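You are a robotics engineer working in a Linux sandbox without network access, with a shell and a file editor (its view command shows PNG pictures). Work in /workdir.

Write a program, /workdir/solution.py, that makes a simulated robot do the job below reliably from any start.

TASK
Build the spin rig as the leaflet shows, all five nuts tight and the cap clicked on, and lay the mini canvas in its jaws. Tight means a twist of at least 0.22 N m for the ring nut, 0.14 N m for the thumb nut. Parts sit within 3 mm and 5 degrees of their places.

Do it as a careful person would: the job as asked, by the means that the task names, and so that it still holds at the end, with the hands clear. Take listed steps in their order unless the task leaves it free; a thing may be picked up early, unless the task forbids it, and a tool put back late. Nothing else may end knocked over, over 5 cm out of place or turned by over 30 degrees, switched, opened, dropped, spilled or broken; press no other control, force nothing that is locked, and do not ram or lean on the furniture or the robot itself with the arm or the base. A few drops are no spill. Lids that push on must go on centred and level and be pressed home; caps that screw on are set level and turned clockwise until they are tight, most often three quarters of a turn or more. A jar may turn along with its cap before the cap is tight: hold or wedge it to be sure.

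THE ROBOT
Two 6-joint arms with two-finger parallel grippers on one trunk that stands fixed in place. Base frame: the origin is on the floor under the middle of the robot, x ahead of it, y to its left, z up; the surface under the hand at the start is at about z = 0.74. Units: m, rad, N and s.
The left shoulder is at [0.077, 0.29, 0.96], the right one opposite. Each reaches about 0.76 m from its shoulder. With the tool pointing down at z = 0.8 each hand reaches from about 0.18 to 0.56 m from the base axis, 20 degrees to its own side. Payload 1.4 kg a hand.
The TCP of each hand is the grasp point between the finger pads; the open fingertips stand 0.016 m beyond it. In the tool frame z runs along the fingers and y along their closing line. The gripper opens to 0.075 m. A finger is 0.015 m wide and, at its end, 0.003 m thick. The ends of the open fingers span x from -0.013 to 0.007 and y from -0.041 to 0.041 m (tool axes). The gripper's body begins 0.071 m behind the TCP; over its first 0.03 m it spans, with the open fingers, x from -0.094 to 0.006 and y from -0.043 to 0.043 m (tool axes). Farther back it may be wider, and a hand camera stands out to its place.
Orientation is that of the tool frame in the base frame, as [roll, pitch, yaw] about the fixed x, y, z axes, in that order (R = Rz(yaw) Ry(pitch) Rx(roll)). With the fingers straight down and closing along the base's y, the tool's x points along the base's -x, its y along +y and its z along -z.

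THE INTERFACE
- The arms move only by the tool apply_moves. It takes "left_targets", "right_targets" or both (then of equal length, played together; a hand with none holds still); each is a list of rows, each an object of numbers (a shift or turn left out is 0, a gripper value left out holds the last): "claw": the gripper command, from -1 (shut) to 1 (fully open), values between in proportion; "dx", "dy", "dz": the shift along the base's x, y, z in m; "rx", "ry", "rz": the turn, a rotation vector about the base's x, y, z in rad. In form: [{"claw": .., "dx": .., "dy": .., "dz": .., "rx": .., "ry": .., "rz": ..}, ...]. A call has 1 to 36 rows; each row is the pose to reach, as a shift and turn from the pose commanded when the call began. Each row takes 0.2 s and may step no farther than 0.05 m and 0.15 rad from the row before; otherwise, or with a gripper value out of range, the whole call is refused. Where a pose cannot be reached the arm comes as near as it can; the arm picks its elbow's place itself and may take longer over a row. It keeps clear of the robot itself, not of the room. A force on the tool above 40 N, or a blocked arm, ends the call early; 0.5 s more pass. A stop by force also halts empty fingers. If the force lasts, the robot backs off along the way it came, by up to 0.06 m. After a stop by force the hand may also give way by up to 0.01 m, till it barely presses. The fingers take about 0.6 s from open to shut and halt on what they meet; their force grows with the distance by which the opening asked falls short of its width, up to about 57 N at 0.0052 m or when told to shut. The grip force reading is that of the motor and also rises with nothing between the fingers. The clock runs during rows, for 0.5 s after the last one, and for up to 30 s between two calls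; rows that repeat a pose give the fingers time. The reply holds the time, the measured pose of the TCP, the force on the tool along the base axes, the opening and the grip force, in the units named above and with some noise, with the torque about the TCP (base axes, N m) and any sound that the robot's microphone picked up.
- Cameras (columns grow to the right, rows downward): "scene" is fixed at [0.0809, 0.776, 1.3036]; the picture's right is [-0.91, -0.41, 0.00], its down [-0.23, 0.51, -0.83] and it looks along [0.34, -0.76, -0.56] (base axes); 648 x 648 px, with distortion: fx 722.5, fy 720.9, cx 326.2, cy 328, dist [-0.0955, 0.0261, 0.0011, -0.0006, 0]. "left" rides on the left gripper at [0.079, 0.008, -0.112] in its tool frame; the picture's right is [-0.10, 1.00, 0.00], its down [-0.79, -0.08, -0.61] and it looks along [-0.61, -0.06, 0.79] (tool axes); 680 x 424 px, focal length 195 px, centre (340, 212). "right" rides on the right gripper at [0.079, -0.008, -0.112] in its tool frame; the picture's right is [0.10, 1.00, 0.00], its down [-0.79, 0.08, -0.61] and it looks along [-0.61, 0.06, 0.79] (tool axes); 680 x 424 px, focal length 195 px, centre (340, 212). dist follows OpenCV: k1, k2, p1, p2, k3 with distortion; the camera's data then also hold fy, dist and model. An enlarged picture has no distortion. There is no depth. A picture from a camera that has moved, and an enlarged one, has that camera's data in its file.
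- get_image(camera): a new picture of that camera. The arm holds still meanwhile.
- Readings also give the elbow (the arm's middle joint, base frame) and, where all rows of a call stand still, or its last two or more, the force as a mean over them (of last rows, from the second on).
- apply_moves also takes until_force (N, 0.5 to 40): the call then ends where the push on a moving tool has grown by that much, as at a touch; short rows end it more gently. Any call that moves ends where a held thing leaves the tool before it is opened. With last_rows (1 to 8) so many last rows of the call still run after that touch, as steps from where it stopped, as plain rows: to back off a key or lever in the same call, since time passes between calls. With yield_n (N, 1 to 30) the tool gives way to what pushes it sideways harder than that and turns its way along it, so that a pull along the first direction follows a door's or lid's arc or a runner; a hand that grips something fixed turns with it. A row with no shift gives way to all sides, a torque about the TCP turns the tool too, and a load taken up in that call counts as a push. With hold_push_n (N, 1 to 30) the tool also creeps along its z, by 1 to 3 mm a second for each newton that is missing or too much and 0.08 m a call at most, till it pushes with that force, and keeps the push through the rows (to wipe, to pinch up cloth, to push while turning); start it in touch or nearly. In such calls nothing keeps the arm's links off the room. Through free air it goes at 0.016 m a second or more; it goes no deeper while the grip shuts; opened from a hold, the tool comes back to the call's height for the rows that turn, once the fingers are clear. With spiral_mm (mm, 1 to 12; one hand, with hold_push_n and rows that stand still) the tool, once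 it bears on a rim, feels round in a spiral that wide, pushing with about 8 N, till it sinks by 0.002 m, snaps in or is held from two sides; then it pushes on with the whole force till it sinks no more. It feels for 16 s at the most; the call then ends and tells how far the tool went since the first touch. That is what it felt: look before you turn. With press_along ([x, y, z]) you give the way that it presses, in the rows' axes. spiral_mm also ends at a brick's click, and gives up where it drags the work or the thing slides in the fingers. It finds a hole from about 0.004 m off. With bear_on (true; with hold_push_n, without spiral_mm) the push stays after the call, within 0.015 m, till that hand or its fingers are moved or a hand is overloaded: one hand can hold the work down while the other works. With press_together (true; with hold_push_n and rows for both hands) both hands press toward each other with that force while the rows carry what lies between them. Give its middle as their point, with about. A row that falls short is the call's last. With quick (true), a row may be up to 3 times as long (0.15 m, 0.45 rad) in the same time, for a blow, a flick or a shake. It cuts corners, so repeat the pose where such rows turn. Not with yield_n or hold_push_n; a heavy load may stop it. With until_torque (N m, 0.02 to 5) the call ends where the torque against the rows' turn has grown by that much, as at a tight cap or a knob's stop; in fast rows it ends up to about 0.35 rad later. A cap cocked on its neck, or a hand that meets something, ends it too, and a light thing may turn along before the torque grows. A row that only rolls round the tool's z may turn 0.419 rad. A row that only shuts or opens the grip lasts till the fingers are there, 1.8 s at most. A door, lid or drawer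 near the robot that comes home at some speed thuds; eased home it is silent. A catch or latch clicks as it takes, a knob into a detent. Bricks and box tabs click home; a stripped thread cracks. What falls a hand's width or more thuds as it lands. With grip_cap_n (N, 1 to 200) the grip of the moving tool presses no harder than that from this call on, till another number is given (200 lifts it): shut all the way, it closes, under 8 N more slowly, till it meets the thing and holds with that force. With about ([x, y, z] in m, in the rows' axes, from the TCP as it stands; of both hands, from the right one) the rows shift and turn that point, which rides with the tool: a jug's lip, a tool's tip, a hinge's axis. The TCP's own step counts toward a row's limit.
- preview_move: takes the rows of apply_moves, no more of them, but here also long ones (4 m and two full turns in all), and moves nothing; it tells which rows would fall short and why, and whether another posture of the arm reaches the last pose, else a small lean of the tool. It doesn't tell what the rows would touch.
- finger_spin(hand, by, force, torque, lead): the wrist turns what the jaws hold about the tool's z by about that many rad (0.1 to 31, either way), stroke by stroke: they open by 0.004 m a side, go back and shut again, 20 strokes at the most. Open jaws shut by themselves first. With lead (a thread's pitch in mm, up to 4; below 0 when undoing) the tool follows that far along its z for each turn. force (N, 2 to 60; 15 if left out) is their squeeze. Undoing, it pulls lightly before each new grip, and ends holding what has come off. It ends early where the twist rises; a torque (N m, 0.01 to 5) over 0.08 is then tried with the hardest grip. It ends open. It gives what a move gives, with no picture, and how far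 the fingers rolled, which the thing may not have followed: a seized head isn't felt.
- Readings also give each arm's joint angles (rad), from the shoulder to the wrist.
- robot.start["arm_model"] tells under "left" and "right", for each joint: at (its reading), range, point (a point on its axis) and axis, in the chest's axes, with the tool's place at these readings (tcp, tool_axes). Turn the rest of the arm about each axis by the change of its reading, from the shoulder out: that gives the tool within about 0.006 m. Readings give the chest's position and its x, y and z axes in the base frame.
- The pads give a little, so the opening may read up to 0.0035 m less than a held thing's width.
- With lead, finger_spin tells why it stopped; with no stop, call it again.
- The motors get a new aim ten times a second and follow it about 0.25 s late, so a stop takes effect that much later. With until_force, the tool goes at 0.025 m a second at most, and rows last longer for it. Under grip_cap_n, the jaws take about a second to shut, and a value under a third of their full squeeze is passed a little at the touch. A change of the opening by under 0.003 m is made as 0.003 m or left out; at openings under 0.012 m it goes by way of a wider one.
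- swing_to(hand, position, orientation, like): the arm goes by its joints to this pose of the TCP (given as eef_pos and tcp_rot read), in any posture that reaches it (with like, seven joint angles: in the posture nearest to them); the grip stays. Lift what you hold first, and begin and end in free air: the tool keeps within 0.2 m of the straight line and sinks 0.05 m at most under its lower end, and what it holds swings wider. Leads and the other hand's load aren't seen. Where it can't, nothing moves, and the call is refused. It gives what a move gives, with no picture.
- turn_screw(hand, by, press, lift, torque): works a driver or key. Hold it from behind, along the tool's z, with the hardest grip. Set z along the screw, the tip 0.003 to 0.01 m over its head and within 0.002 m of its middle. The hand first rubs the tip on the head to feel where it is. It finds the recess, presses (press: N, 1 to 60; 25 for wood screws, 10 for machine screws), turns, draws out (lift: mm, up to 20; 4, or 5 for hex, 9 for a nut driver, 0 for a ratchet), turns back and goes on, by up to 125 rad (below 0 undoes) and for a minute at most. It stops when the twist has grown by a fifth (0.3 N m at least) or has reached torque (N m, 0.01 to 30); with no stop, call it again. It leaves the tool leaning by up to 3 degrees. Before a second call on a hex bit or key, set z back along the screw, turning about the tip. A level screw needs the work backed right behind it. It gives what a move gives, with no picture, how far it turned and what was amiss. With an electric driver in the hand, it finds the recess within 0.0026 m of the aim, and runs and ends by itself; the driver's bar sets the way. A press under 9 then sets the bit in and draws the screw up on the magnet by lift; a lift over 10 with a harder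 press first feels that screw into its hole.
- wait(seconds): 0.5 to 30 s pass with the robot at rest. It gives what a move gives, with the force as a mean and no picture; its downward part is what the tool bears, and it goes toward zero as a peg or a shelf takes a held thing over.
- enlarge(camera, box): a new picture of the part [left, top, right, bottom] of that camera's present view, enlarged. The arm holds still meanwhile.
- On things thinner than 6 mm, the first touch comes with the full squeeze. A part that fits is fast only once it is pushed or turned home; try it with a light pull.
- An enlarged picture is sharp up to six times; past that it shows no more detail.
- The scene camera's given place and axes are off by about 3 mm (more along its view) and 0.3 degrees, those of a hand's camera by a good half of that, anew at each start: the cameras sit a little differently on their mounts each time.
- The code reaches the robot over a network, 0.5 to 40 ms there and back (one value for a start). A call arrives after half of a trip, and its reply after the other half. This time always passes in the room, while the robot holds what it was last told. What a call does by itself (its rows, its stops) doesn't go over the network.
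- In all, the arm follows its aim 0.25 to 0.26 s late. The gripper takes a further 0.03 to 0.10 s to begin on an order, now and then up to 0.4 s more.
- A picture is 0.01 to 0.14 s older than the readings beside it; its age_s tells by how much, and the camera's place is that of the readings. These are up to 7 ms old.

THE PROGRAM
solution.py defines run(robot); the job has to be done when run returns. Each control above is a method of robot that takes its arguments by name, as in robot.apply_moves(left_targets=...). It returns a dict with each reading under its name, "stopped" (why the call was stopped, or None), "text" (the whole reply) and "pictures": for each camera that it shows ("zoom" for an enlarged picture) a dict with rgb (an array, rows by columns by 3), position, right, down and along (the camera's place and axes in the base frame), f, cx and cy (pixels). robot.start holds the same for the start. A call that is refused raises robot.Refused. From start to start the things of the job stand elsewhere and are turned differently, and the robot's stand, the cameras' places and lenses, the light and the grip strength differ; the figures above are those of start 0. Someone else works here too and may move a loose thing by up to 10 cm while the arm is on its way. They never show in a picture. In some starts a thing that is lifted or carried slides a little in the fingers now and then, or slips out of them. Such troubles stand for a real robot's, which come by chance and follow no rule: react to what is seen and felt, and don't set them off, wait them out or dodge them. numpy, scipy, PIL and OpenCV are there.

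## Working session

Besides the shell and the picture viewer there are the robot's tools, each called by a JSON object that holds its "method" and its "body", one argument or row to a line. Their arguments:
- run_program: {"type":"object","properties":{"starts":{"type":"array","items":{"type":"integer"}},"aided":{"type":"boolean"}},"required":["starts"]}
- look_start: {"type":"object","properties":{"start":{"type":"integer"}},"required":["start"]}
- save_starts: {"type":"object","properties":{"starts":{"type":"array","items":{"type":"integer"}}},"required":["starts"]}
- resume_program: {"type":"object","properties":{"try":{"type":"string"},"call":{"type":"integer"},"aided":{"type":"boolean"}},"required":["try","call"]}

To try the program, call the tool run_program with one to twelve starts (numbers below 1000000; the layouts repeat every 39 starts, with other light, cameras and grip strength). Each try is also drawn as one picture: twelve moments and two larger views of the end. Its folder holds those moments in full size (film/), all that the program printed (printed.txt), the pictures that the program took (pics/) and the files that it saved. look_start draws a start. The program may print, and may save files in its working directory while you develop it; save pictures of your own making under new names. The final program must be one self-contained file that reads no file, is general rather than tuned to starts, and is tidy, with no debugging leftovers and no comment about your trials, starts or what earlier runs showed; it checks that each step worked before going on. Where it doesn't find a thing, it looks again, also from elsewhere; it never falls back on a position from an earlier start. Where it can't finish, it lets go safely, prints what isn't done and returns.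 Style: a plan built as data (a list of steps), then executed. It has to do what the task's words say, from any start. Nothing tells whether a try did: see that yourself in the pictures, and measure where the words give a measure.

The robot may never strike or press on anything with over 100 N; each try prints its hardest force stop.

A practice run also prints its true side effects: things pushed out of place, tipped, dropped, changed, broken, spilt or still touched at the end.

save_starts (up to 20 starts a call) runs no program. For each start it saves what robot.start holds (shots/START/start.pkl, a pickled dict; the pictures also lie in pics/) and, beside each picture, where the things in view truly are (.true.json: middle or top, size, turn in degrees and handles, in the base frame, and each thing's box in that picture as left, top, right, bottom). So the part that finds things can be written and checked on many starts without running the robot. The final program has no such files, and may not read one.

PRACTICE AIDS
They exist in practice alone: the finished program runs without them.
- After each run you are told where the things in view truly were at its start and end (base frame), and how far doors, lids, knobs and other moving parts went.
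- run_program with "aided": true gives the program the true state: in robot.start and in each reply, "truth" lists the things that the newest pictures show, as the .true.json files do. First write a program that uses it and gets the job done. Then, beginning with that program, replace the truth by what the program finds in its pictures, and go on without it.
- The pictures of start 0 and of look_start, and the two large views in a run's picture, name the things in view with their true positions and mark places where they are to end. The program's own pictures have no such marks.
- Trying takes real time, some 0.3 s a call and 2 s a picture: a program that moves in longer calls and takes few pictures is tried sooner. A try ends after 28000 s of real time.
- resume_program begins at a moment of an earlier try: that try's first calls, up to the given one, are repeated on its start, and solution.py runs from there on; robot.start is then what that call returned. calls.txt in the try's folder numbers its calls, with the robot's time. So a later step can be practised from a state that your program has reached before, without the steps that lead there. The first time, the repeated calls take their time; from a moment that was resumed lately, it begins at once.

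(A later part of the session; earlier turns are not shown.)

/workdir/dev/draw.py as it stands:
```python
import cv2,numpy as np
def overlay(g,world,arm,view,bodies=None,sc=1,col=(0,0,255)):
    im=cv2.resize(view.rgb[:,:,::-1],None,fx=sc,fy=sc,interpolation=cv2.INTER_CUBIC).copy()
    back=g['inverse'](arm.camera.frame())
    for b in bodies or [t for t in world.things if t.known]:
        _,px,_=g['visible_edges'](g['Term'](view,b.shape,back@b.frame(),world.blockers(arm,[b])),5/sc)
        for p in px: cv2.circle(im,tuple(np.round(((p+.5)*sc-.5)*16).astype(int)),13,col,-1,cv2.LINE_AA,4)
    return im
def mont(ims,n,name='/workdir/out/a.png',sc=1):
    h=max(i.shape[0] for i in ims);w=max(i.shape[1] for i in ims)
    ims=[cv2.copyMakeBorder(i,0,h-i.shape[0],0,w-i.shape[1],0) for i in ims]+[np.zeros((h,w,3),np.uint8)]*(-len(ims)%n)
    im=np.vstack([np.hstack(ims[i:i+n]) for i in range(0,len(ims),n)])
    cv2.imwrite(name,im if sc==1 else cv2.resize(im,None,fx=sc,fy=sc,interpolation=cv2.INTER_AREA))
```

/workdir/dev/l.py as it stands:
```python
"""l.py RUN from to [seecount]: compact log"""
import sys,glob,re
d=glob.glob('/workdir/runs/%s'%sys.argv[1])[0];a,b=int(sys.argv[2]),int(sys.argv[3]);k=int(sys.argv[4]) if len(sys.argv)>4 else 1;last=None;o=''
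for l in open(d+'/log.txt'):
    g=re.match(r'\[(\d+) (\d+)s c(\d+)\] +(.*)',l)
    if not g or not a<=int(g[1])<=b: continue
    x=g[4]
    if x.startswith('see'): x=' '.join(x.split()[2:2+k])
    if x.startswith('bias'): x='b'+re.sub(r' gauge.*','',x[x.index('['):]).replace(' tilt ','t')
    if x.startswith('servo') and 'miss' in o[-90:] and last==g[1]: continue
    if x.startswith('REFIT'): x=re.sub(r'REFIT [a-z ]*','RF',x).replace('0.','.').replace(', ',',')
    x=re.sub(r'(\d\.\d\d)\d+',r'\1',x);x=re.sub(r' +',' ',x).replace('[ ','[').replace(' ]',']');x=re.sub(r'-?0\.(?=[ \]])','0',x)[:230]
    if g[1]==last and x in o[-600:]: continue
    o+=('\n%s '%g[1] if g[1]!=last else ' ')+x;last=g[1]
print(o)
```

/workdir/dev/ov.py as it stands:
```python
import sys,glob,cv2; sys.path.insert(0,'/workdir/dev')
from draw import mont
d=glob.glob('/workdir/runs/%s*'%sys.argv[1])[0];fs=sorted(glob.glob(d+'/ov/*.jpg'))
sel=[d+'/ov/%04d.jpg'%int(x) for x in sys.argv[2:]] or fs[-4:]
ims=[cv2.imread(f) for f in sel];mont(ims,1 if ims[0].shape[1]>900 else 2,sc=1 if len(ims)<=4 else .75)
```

```bash
cd /workdir && grep -n -e STEP -e TROUBLE -e 'turn rotor' -e spin runs/056_start5/log.txt | sed -n '20,34p' | cut -c1-80; python dev/l.py 056_start5 682 735 2 | cut -c1-170
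```

```text
772:[608 919s c109] STEP 15 slip on (jaw)
824:[643 964s c113] STEP 16 slip on (jaw)
865:[673 997s c116] STEP 17 slip on (jaw)
1037:[777 1184s c138] STEP 18 screw on (thumb nut)
1075:[804 1221s c144] spin 1 3.5906188691740057 0.0
1211:[970 1545s c159] STEP 19 screw on (thumb nut)
1243:[998 1584s c164] spin 1 4.0769421308965 -45.0
1244:[998 1584s c165] turn rotor -45 right 0.36287843915645324
1378:[1167 1923s c177] STEP 20 screw on (thumb nut)
1417:[1201 1966s c182] spin 1 4.108513869597478 90.0
1418:[1201 1966s c182] turn rotor 90 right 0.39553077980451096
1455:[1250 2065s c186] TROUBLE EXC Trouble('the fingers did not get round the th
1456:[1251 2067s c188] spin 1 3.1892644943388637 0.0
1576:[1358 2238s c206] TROUBLE EXC Trouble('the fingers did not get round the th
1577:[1359 2247s c208] spin 1 4.185338963715344 -45.0

682 jaw:0.87/189:0.4 servo [-1.5 -0.7 -1.] tilt 0.2
684 jaw:0.87/197:0.3 servo [0.5 -0.2 0.1] tilt 0.1
685 shut 21.3 of 21.5
687 jaw:0.86/390:0.3 in hand [-0.4 0.2 -0.2 0.3 -0.5 0] place cost 0.53
689 bar:0.92/252:0.7 bar:0.61/126:0.7
690 jaw:0.74/299:0.2 bar:0.91/180:0.3 RF[.74,.74,.74,.54,.49,.48,.28,.48,.25] [-.1 -. .2 -. -.3 .1] miss [-1.2 2.5 36.6 0.6 -0.7 1.2] b[-0.9 2.1 0.6]t1
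692 jaw:0.73/289:0.5 bar:0.95/142:0.3 RF[.76,.78,.77,.54,.54,.56,.28,.53,.27] [-.5 .2 .4 . -.2 -.1] miss [-1.7 -1.9 18.3 0 0.1 0.1] b[-1. 1.9 1.1]t1
694 jaw:0.82/290:0.2 bar:0.97/152:0.3 miss [1.3 -0.7 20.4 0.1 0 -0.3] b[-1. 2.1 1.3]t1
696 jaw:0.81/291:0.0 bar:0.97/153:0.2 miss [1. -0.8 20.5 0 0 -0.2] b[-1.2 1.9 1.5]t1
698 jaw:0.81/291:0.0 bar:0.97/153:0.2 miss [1.1 -0.7 20.5 0 0 -0.3] b[-1.2 1.9 1.6]t1
699 sank 12.4 [1.5 0 15.9 0.1 -0.2 -0.2]
700 jaw:0.79/285:0.2 bar:0.96/146:0.3 miss [1.4 -0.2 18. 1. -1.2 -0.1] b[-1.8 2.5 2.3]t1
701 swept [-2. -1.2 15.1 -0.1 0.5 -0.2]
702 sank 12.4 [0 -0.7 15.4 -0.1 0 -0.1]
703 jaw:0.76/288:0.6 bar:0.97/146:0.7 miss [-0.2 0.7 13.8 -0.9 0.4 0.5] b[-1.2 2.4 1.9]t1
704 sank 7.0 [-0.8 0.3 4.9 -0.1 0.2 0.2]
705 jaw:0.75/276:0.4 bar:0.97/134:0.8 RF[.79,.78,.76,.66,.4,.59,.43,.54,.31] [-1.3 1. 1.3 .7 1.5 -.3] miss [-2.5 2.2 6.4 0.4 1.5 0] b[-2.2 3.3 3.2]t1
706 sank 0.4 [-1. 1.1 2.8 -0.3 0.1 0.1]
707 jaw:0.78/278:0.2 bar:0.96/137:0.8 miss [-2. 1.8 3.7 -0.3 -0.2 1.4] b[-2.8 2.9 2.9]t1
708 swept [-0.1 -0.7 2.2 -0.2 0 0.4]
709 sank 0.4 [0.3 -0.8 1.9 -0.1 0 -0.2]
710 jaw:0.76/280:0.1 bar:0.95/141:0.5 miss [-2.1 2.1 4.5 0.4 -1.4 2.] b[-2.5 2.9 2.4]t1
711 swept [-0.9 2.2 3.5 -0.2 -0.1 0.5]
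712 sank 0.4 [-0.1 -0.1 2.7 -0.1 -0.1 0.2]
713 jaw:0.75/280:0.1 bar:0.96/142:0.3 RF[.76,.75,.72,.6,.5,.53,.44,.6,.36] [-.1 -. .1 -.1 . -.] miss [-2.1 1.8 4.5 0.3 -1.2 1.9] b[-2.1 3.5 2.5]t1
714 swept [-0.9 1.9 4.8 0 -0.1 0.2]
715 sank 0.4 [0 -0.5 3.9 0 -0.3 -0.1]
716 jaw:0.77/279:0.1 bar:0.96/143:0.7 miss [-1.8 2. 4.1 -0.2 -0.6 2.2] b[-2.4 3.9 3.]t2
717 swept [-2.5 1.3 6.9 -0.5 0.1 0.3]
719 jaw:0.74/288:0.5 bar:0.89/138:2.3 RF[.73,.72,.74,.68,.54,.62,.38,.61,.52] [-.2 .5 .6 .4 -.2 -.1] miss [-2.7 3.9 7.2 -0.5 2.8 3.] b[-4.1 5.8 5.8]t3
721 jaw:0.79/293:0.1 bar:0.85/151:1.8 miss [-1.2 1.4 14.3 0.7 0.5 1.7] b[-2.4 3.9 2.2]t1
723 jaw:0.77/288:0.0 bar:0.88/146:0.4 miss [-1.1 2. 10 -0.4 0.2 1.5] b[-2.3 4.8 3.]t1
725 jaw:0.76/291:0.2 bar:0.82/145:0.8 miss [-1.4 2.5 10.2 -0.8 -0.2 0.9] b[-1.9 4.1 3.1]t1
726 sank 0.4 [-1.1 1.1 4.6 0 0.1 0.4]
727 jaw:0.78/281:0.2 bar:0.85/138:0.9 miss [-2. 2.6 5.3 0 0.3 1.2] b[-1.6 3.7 3.]t1
728 swept [-2.3 0.9 3.5 -0.2 0.3 0]
729 sank 0.4 [-0.7 0.3 1.5 -0.2 0 0.2]
730 jaw:0.78/280:0.2 bar:0.86/140:0.8 miss [-1.7 2.9 5.4 0.7 -1.9 2.3] b[-1.7 4. 2.6]t1
731 swept [-2.8 1. 8.3 -0.3 0 0]
732 sank 0.4 [-3.1 1.3 8.6 -0.4 0.3 0.1]
733 jaw:0.78/285:0.4 bar:0.43/140:0.6 miss [-3.7 4.2 6.4 1.9 3.2 2.] b[-4.5 7.9 7.9]t4
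734 swept [-1.4 1.3 5.3 0 0.2 0.2]
735 sank 0.4 [0 0.7 3.6 -0.1 0 0.2]
```

```bash
cd /workdir && python dev/ov.py 056_start5 698 710 716 730; python dev/l.py 056_start5 1215 1251 2 | cut -c1-170
```

```text
1215 bar:0.96/231:1.3 base:0.84/101:1.3
1218 bar:0.72/142:1.3 bar:0.71/109:1.4
1219 nut:0.72/83:0.9 jaw:0.69/266:0.9 RF[.84,.87] [-.6 .7 -1. 1.2 -1.4 -.]
1223 jaw:0.77/254:0.8 bar:0.81/118:0.8 servo [-0.4 -1.1 -0.7] tilt 0.2
1225 jaw:0.75/283:0.3 bar:0.77/115:0.3 servo [0.4 -0.4 -2.1] tilt 0.3
1227 jaw:0.71/284:0.4 bar:0.79/112:0.5 servo [-0.5 0.2 -1.5] tilt 0.2
1228 shut 18.6 of 19.6
1229 stroke 135 of 135 Tz 0.10 0.12 h 5.9
1232 jaw:0.74/288:1.8 bar:0.82/107:1.4 servo [-1.4 0.4 2.2] tilt 0.5
1234 jaw:0.72/275:1.3 bar:0.83/108:1.3 servo [-0.5 1.2 0.7] tilt 0.4
1235 shut 18.6 of 19.6
1236 stroke 134 of 135 Tz 0.08 0.12 h 5.2
1239 jaw:0.76/291:1.9 bar:0.79/106:1.6 servo [-0.5 -0.3 1.4] tilt 0.3
1240 shut 18.6 of 19.6
1241 stroke 134 of 135 Tz 0.05 0.12 h 4.6
1244 jaw:0.76/287:1.6 bar:0.76/110:1.0 servo [0.5 1.6 1.3] tilt 0.8
1246 jaw:0.76/267:2.0 bar:0.78/109:1.9 servo [0 2.5 1.1] tilt 0.4
1248 jaw:0.76/281:0.6 bar:0.78/110:0.5 servo [-2. 0.6 -0.6] tilt 0.3
1250 jaw:0.75/276:0.4 bar:0.77/111:0.4 servo [3.5 4.4 4.1] tilt 1.0 TROUBLE EXC Trouble('the fingers did not get round the thumb nut') @ screw_on:27 tighten:113 roll_back
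1251 spin 1 3.18 0.0
```

View /workdir/out/a.png

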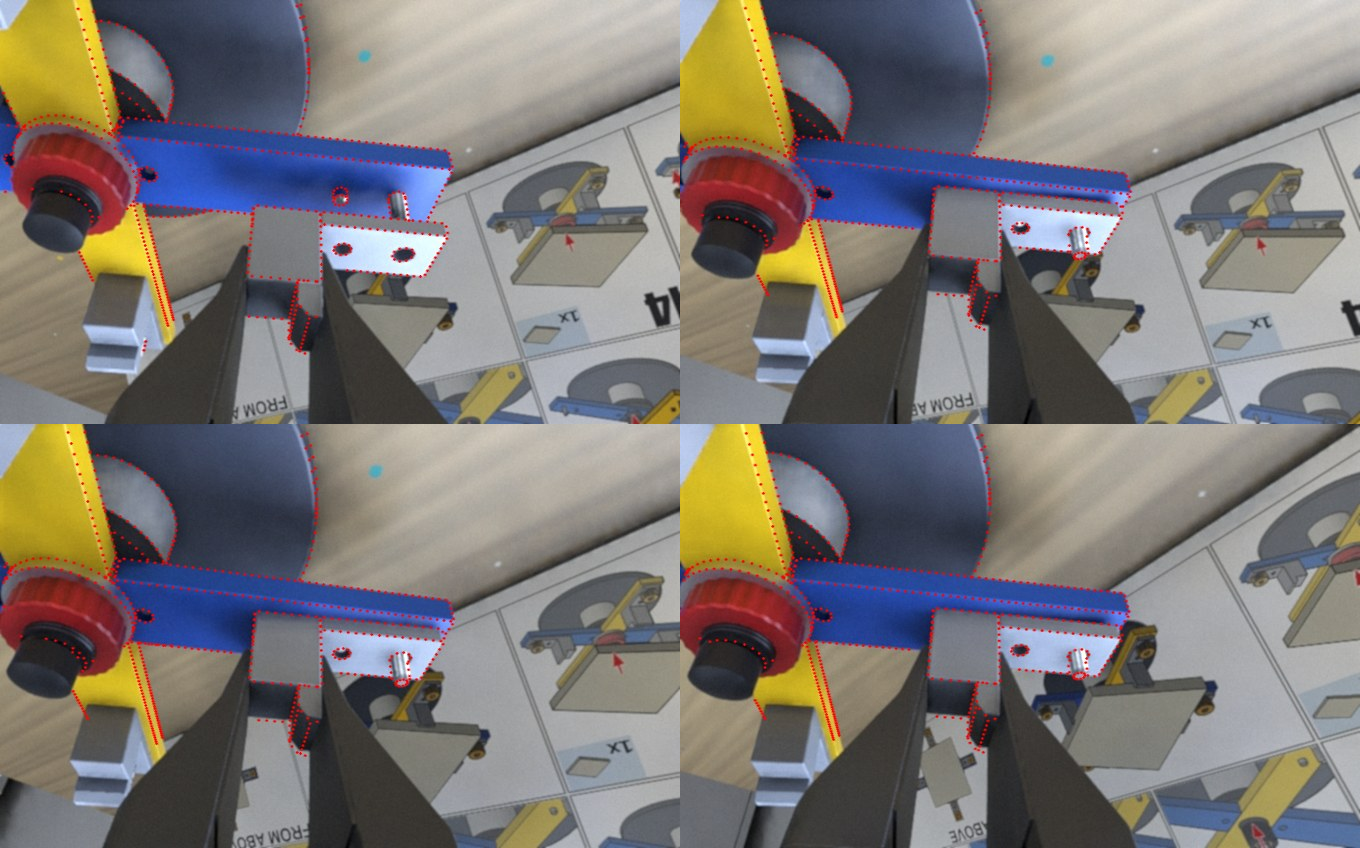

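```bash
cd /workdir && python dev/l.py 056_start5 1252 1275 2 | cut -c1-150;  python dev/l.py 056_start5 1345 1359 2 | cut -c1-150; python dev/l.py 056_start5 1400 1450 2 | cut -c1-170; python dev/ov.py 056_start5 1248 1250 1356 1358 1431 1437
```

```text
1254 bar:0.68/143:0.5 bar:0.79/109:0.5
1255 nut:0.76/83:0.7 jaw:0.70/272:0.7
1259 jaw:0.76/253:0.4 bar:0.76/118:0.4 servo [0.6 -0.6 0.1] tilt 0.3
1261 jaw:0.76/282:0.3 bar:0.77/111:0.3 servo [0.1 0.7 -0.5] tilt 0.2
1262 shut 18.6 of 19.6
1263 stroke 150 of 150 Tz 0.13 0.13 h 4.2
1266 jaw:0.39/287:1.8 bar:0.80/106:1.5 RIG? 0 0.55
1267 jaw:0.44/290:1.2 bar:0.94/109:2.0 servo [-1.2 0.9 0.7] tilt 2.1
1269 jaw:0.38/286:1.5 bar:0.84/108:2.0
1270 jaw:0.47/296:1.2 bar:0.99/108:0.7 servo [-0.5 -0.6 0.4] tilt 0.6
1271 shut 18.6 of 19.6
1272 stroke 149 of 150 Tz 0.05 0.14 h 3.7
1275 jaw:0.36/280:5.4 bar:0.87/122:1.5

1346 jaw:0.43/272:3.8 bar:0.65/127:0.8 RIG? 0 0.52
1347 jaw:0.42/272:3.8 bar:0.61/127:0.9 servo [-5.4 -2.6 -0.7] tilt 2.2
1349 jaw:0.47/266:1.9 bar:0.68/107:1.8
1350 jaw:0.46/266:2.3 bar:0.66/107:1.7 servo [0 2.7 2.] tilt 1.9
1352 jaw:0.45/276:0.3 bar:0.63/108:0.3 RIG? 0 0.49
1353 jaw:0.47/276:0.4 bar:0.66/108:0.5 servo [0.3 1.4 0.1] tilt 2.1
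1355 jaw:0.43/276:0.7 bar:0.66/111:0.2
1356 jaw:0.36/276:0.9 bar:0.69/110:0.6 RIG? 1 0.45
1357 scan 180 331.61
1358 jaw:0.46/272:1.7 bar:0.63/111:1.0 servo [186.2 -129.6 -4.5] tilt 178.0 TROUBLE EXC Trouble('the fingers did not get round the thumb nut') @ screw
1359 spin 1 4.18 -45.0 turn rotor -45 right 0.33

1401 canvas:0.97/59:5.1 nut:1.00/35:5.0
1402 nut:0.84/109:0.8
1406 nut:0.76/123:1.1 servo [0.2 -0.5 0.3] tilt 0.2
1408 nut:0.72/137:0.2 RF[.73] [-. -.2 -. . -. .] servo [1.3 -0.3 0.6] tilt 0.2
1409 shut 18.9 of 19.6
1411 nut:0.94/90:1.4 in hand [-0.2 0 -1.6 0.2 1.8 0] place cost 0.44
1415 bar:0.95/202:2.5 base:0.89/47:2.8
1416 nut:0.91/64:0.7 jaw:0.91/233:0.1 miss [0.4 4.1 22.4 1.3 -0.2 0.4] b[-21.2 1.6 14.5]t0
1418 nut:0.95/60:0.4 jaw:0.93/238:0.7 miss [-1.4 2.2 12.5 0.3 -0.4 -0.2] b[-22.7 -0.7 4.9]t0
1420 nut:0.95/63:0.6 jaw:0.94/241:2.1 miss [2.7 1.6 17. 0 -0.3 0.2] b[-18.6 -1.5 9.]t0
1422 nut:0.95/60:0.4 jaw:0.95/246:1.3 miss [1.9 1.7 14.9 0.1 -0.1 0.2] b[-19.5 -1.4 6.6]t0
1424 nut:0.97/60:0.5 jaw:0.94/242:0.4 miss [2.2 1. 15.4 -0.1 -0.2 0.2] b[-19.2 -2. 7.1]t0
1425 sank 6.9 [0 0 8.6 -0.1 -0.1 0]
1426 nut:0.85/59:0.4 jaw:0.96/240:3.9 miss [1. 0.7 13.4 -0.4 2.2 -0.2] b[-19.1 -2.1 4.5]t3
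1427 swept [1.3 -0.6 12.4 -0.2 0.1 -0.2]
1428 sank 6.9 [-1.9 -1.6 10.5 -0.2 -0.1 -0.2]
1429 nut:0.93/60:0.2 jaw:0.91/203:4.0 miss [-1.7 2.5 13. 0.2 0.8 -2.3] b[-22. -0.7 3.4]t3
1430 swept [1.7 -2.9 16.4 -0.9 -0.2 -0.1]
1431 sank 6.9 [-1.2 -1.8 14.6 -0.3 -0.2 -0.3]
1432 nut:0.92/60:0.2 jaw:0.91/207:3.7 miss [-1.7 2.3 13.6 0 -0.2 -2.2] b[-22.7 -1.7 4.3]t3
1433 swept [-0.1 -3.2 14. -0.5 -0.1 -0.5]
1434 sank 6.9 [0.1 -3. 12.8 -0.6 -0.2 -0.1]
1435 nut:0.92/60:0.2 jaw:0.90/210:4.4 miss [-2.1 2. 13.4 -0.5 0.2 -3.1] b[-22.1 -3.6 3.4]t4
1436 swept [0.2 -1.6 16.2 -0.6 0.1 0]
1438 nut:0.88/60:0.1 jaw:0.90/231:4.2 miss [-1.7 1.8 14.6 0.1 -0.1 -1.4] b[-21.3 -4.3 4.3]t3
1440 nut:0.97/61:0.2 jaw:0.62/210:2.3 miss [-0.9 -0.6 19.5 0.1 -0.7 0] b[-22.4 -6.4 6.5]t0
1441 sank 6.9 [-0.6 1. 12.4 0.2 0 -0.2]
1442 nut:0.88/60:0.2 jaw:0.88/243:1.7 miss [0.1 0.4 14. -0.1 0.3 -0.1] b[-19.9 -4.9 4.]t2
1443 swept [1.7 -1.6 14.6 -0.4 -0.3 0.1]
1444 sank 6.9 [1.9 -1. 12. -0.2 -0.6 0]
1445 nut:0.92/60:0.2 jaw:0.93/176:2.0 miss [3.3 -1.8 13.3 0.1 0.1 0.9] b[-17.5 -6.5 3.4]t4
1446 swept [2.5 -0.8 14.2 -0.2 -0.1 0]
1447 sank 6.9 [0.9 -1.3 13.7 -0.4 -0.2 0.1]
1448 nut:0.90/59:0.1 jaw:0.94/236:0.5 miss [0.9 -0.6 13.8 -0.3 -0.6 -0.2] b[-19.9 -6. 4.2]t3
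1449 swept [-3. 6.4 14.4 1.2 0.3 -0.1]
1450 sank 6.9 [-0.2 -0.2 14.8 -0.2 -0.3 -0.1][ WARN:0@0.012] global loadsave.cpp:275 findDecoder imread_('/workdir/runs/056_start5/ov/1431.jpg'): can't open/read file: check file path/integrity
[ WARN:0@0.012] global loadsave.cpp:275 findDecoder imread_('/workdir/runs/056_start5/ov/1437.jpg'): can't open/read file: check file path/integrity
Traceback (most recent call last):
  File "/workdir/dev/ov.py", line 5, in <module>
    ims=[cv2.imread(f) for f in sel];mont(ims,1 if ims[0].shape[1]>900 else 2,sc=1 if len(ims)<=4 else .75)
                                     ~~~~^^^^^^^^^^^^^^^^^^^^^^^^^^^^^^^^^^^^^^^^^^^^^^^^^^^^^^^^^^^^^^^^^^
  File "/workdir/dev/draw.py", line 10, in mont
    h=max(i.shape[0] for i in ims);w=max(i.shape[1] for i in ims)
  File "/workdir/dev/draw.py", line 10, in <genexpr>
    h=max(i.shape[0] for i in ims);w=max(i.shape[1] for i in ims)
          ^^^^^^^
AttributeError: 'NoneType' object has no attribute 'shape'
```

View /workdir/out/a.png

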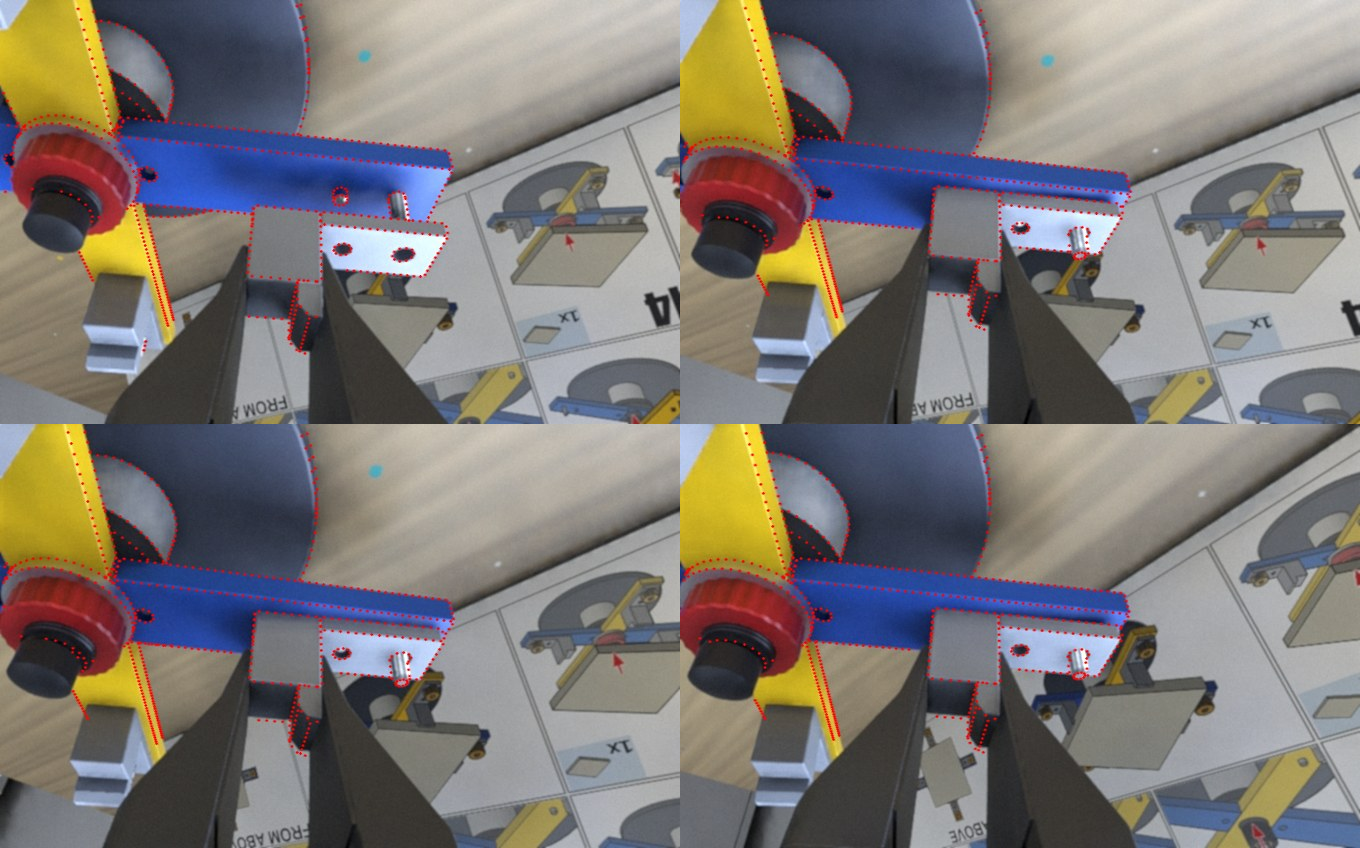

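```bash
cd /workdir; wc -l src/*.py dev/*.py
```

```text
    98 src/a_head.py
   130 src/b_shape.py
   184 src/c_view.py
    86 src/d_robot.py
    80 src/e_belief.py
   209 src/f_arm.py
    96 src/g_parts.py
   148 src/h_world.py
   229 src/i_find.py
   196 src/j_move.py
   146 src/k_look.py
   124 src/l_grasp.py
   186 src/m_handle.py
   154 src/n_mount.py
    66 src/o_rotor.py
   187 src/p_fetch.py
    66 src/p_room.py
   122 src/q_screw.py
   140 src/z_plan.py
    28 dev/an2.py
    17 dev/an3.py
     4 dev/an4.py
    47 dev/armerr.py
    28 dev/armfit.py
    28 dev/base0.py
    19 dev/build.py
   130 dev/c_view_old.py
    22 dev/chk.py
    12 dev/col.py
     8 dev/crop.py
    62 dev/det.py
    10 dev/det2.py
    14 dev/det3.py
    13 dev/draw.py
    57 dev/dry.py
    14 dev/ed.py
    30 dev/fing.py
    22 dev/fing2.py
    96 dev/hooks.py
    15 dev/l.py
    13 dev/lagfit.py
    26 dev/lay.py
    14 dev/lib.py
    88 dev/measure.py
    12 dev/mklay.py
    26 dev/off.py
     5 dev/ov.py
    38 dev/play.py
    21 dev/pv.py
    41 dev/replay.py
    11 dev/rt.py
     3 dev/sc.py
    22 dev/shots.py
     8 dev/st.py
    22 dev/sum.py
    30 dev/t_fine.py
     9 dev/t_go.py
    22 dev/t_kp.py
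    15 dev/t_sp.py
    16 dev/t_sw.py
    24 dev/t_thread.py
     6 dev/x.py
  3795 total
A stop of one hand resets the commanded pose of BOTH hands. Checkpoint 041 call 522 = ring nut tight (set right arm .command=None after restore).
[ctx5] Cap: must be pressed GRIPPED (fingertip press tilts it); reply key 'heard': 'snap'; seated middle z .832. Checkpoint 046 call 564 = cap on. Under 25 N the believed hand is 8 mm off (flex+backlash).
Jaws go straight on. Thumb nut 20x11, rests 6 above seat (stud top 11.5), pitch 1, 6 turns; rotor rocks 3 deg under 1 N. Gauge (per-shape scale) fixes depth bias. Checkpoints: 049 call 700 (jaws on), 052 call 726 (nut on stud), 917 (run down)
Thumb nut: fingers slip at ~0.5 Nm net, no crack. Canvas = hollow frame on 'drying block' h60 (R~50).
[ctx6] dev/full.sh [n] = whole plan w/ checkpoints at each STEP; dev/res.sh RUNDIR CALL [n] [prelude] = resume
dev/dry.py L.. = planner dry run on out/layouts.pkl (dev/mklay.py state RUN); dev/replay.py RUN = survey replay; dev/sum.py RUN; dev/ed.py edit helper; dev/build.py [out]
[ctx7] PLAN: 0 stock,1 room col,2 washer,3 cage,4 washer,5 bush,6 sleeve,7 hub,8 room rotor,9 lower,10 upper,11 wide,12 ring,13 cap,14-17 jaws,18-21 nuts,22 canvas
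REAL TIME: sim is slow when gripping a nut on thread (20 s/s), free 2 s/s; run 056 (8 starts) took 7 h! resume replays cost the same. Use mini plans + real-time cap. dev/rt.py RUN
```

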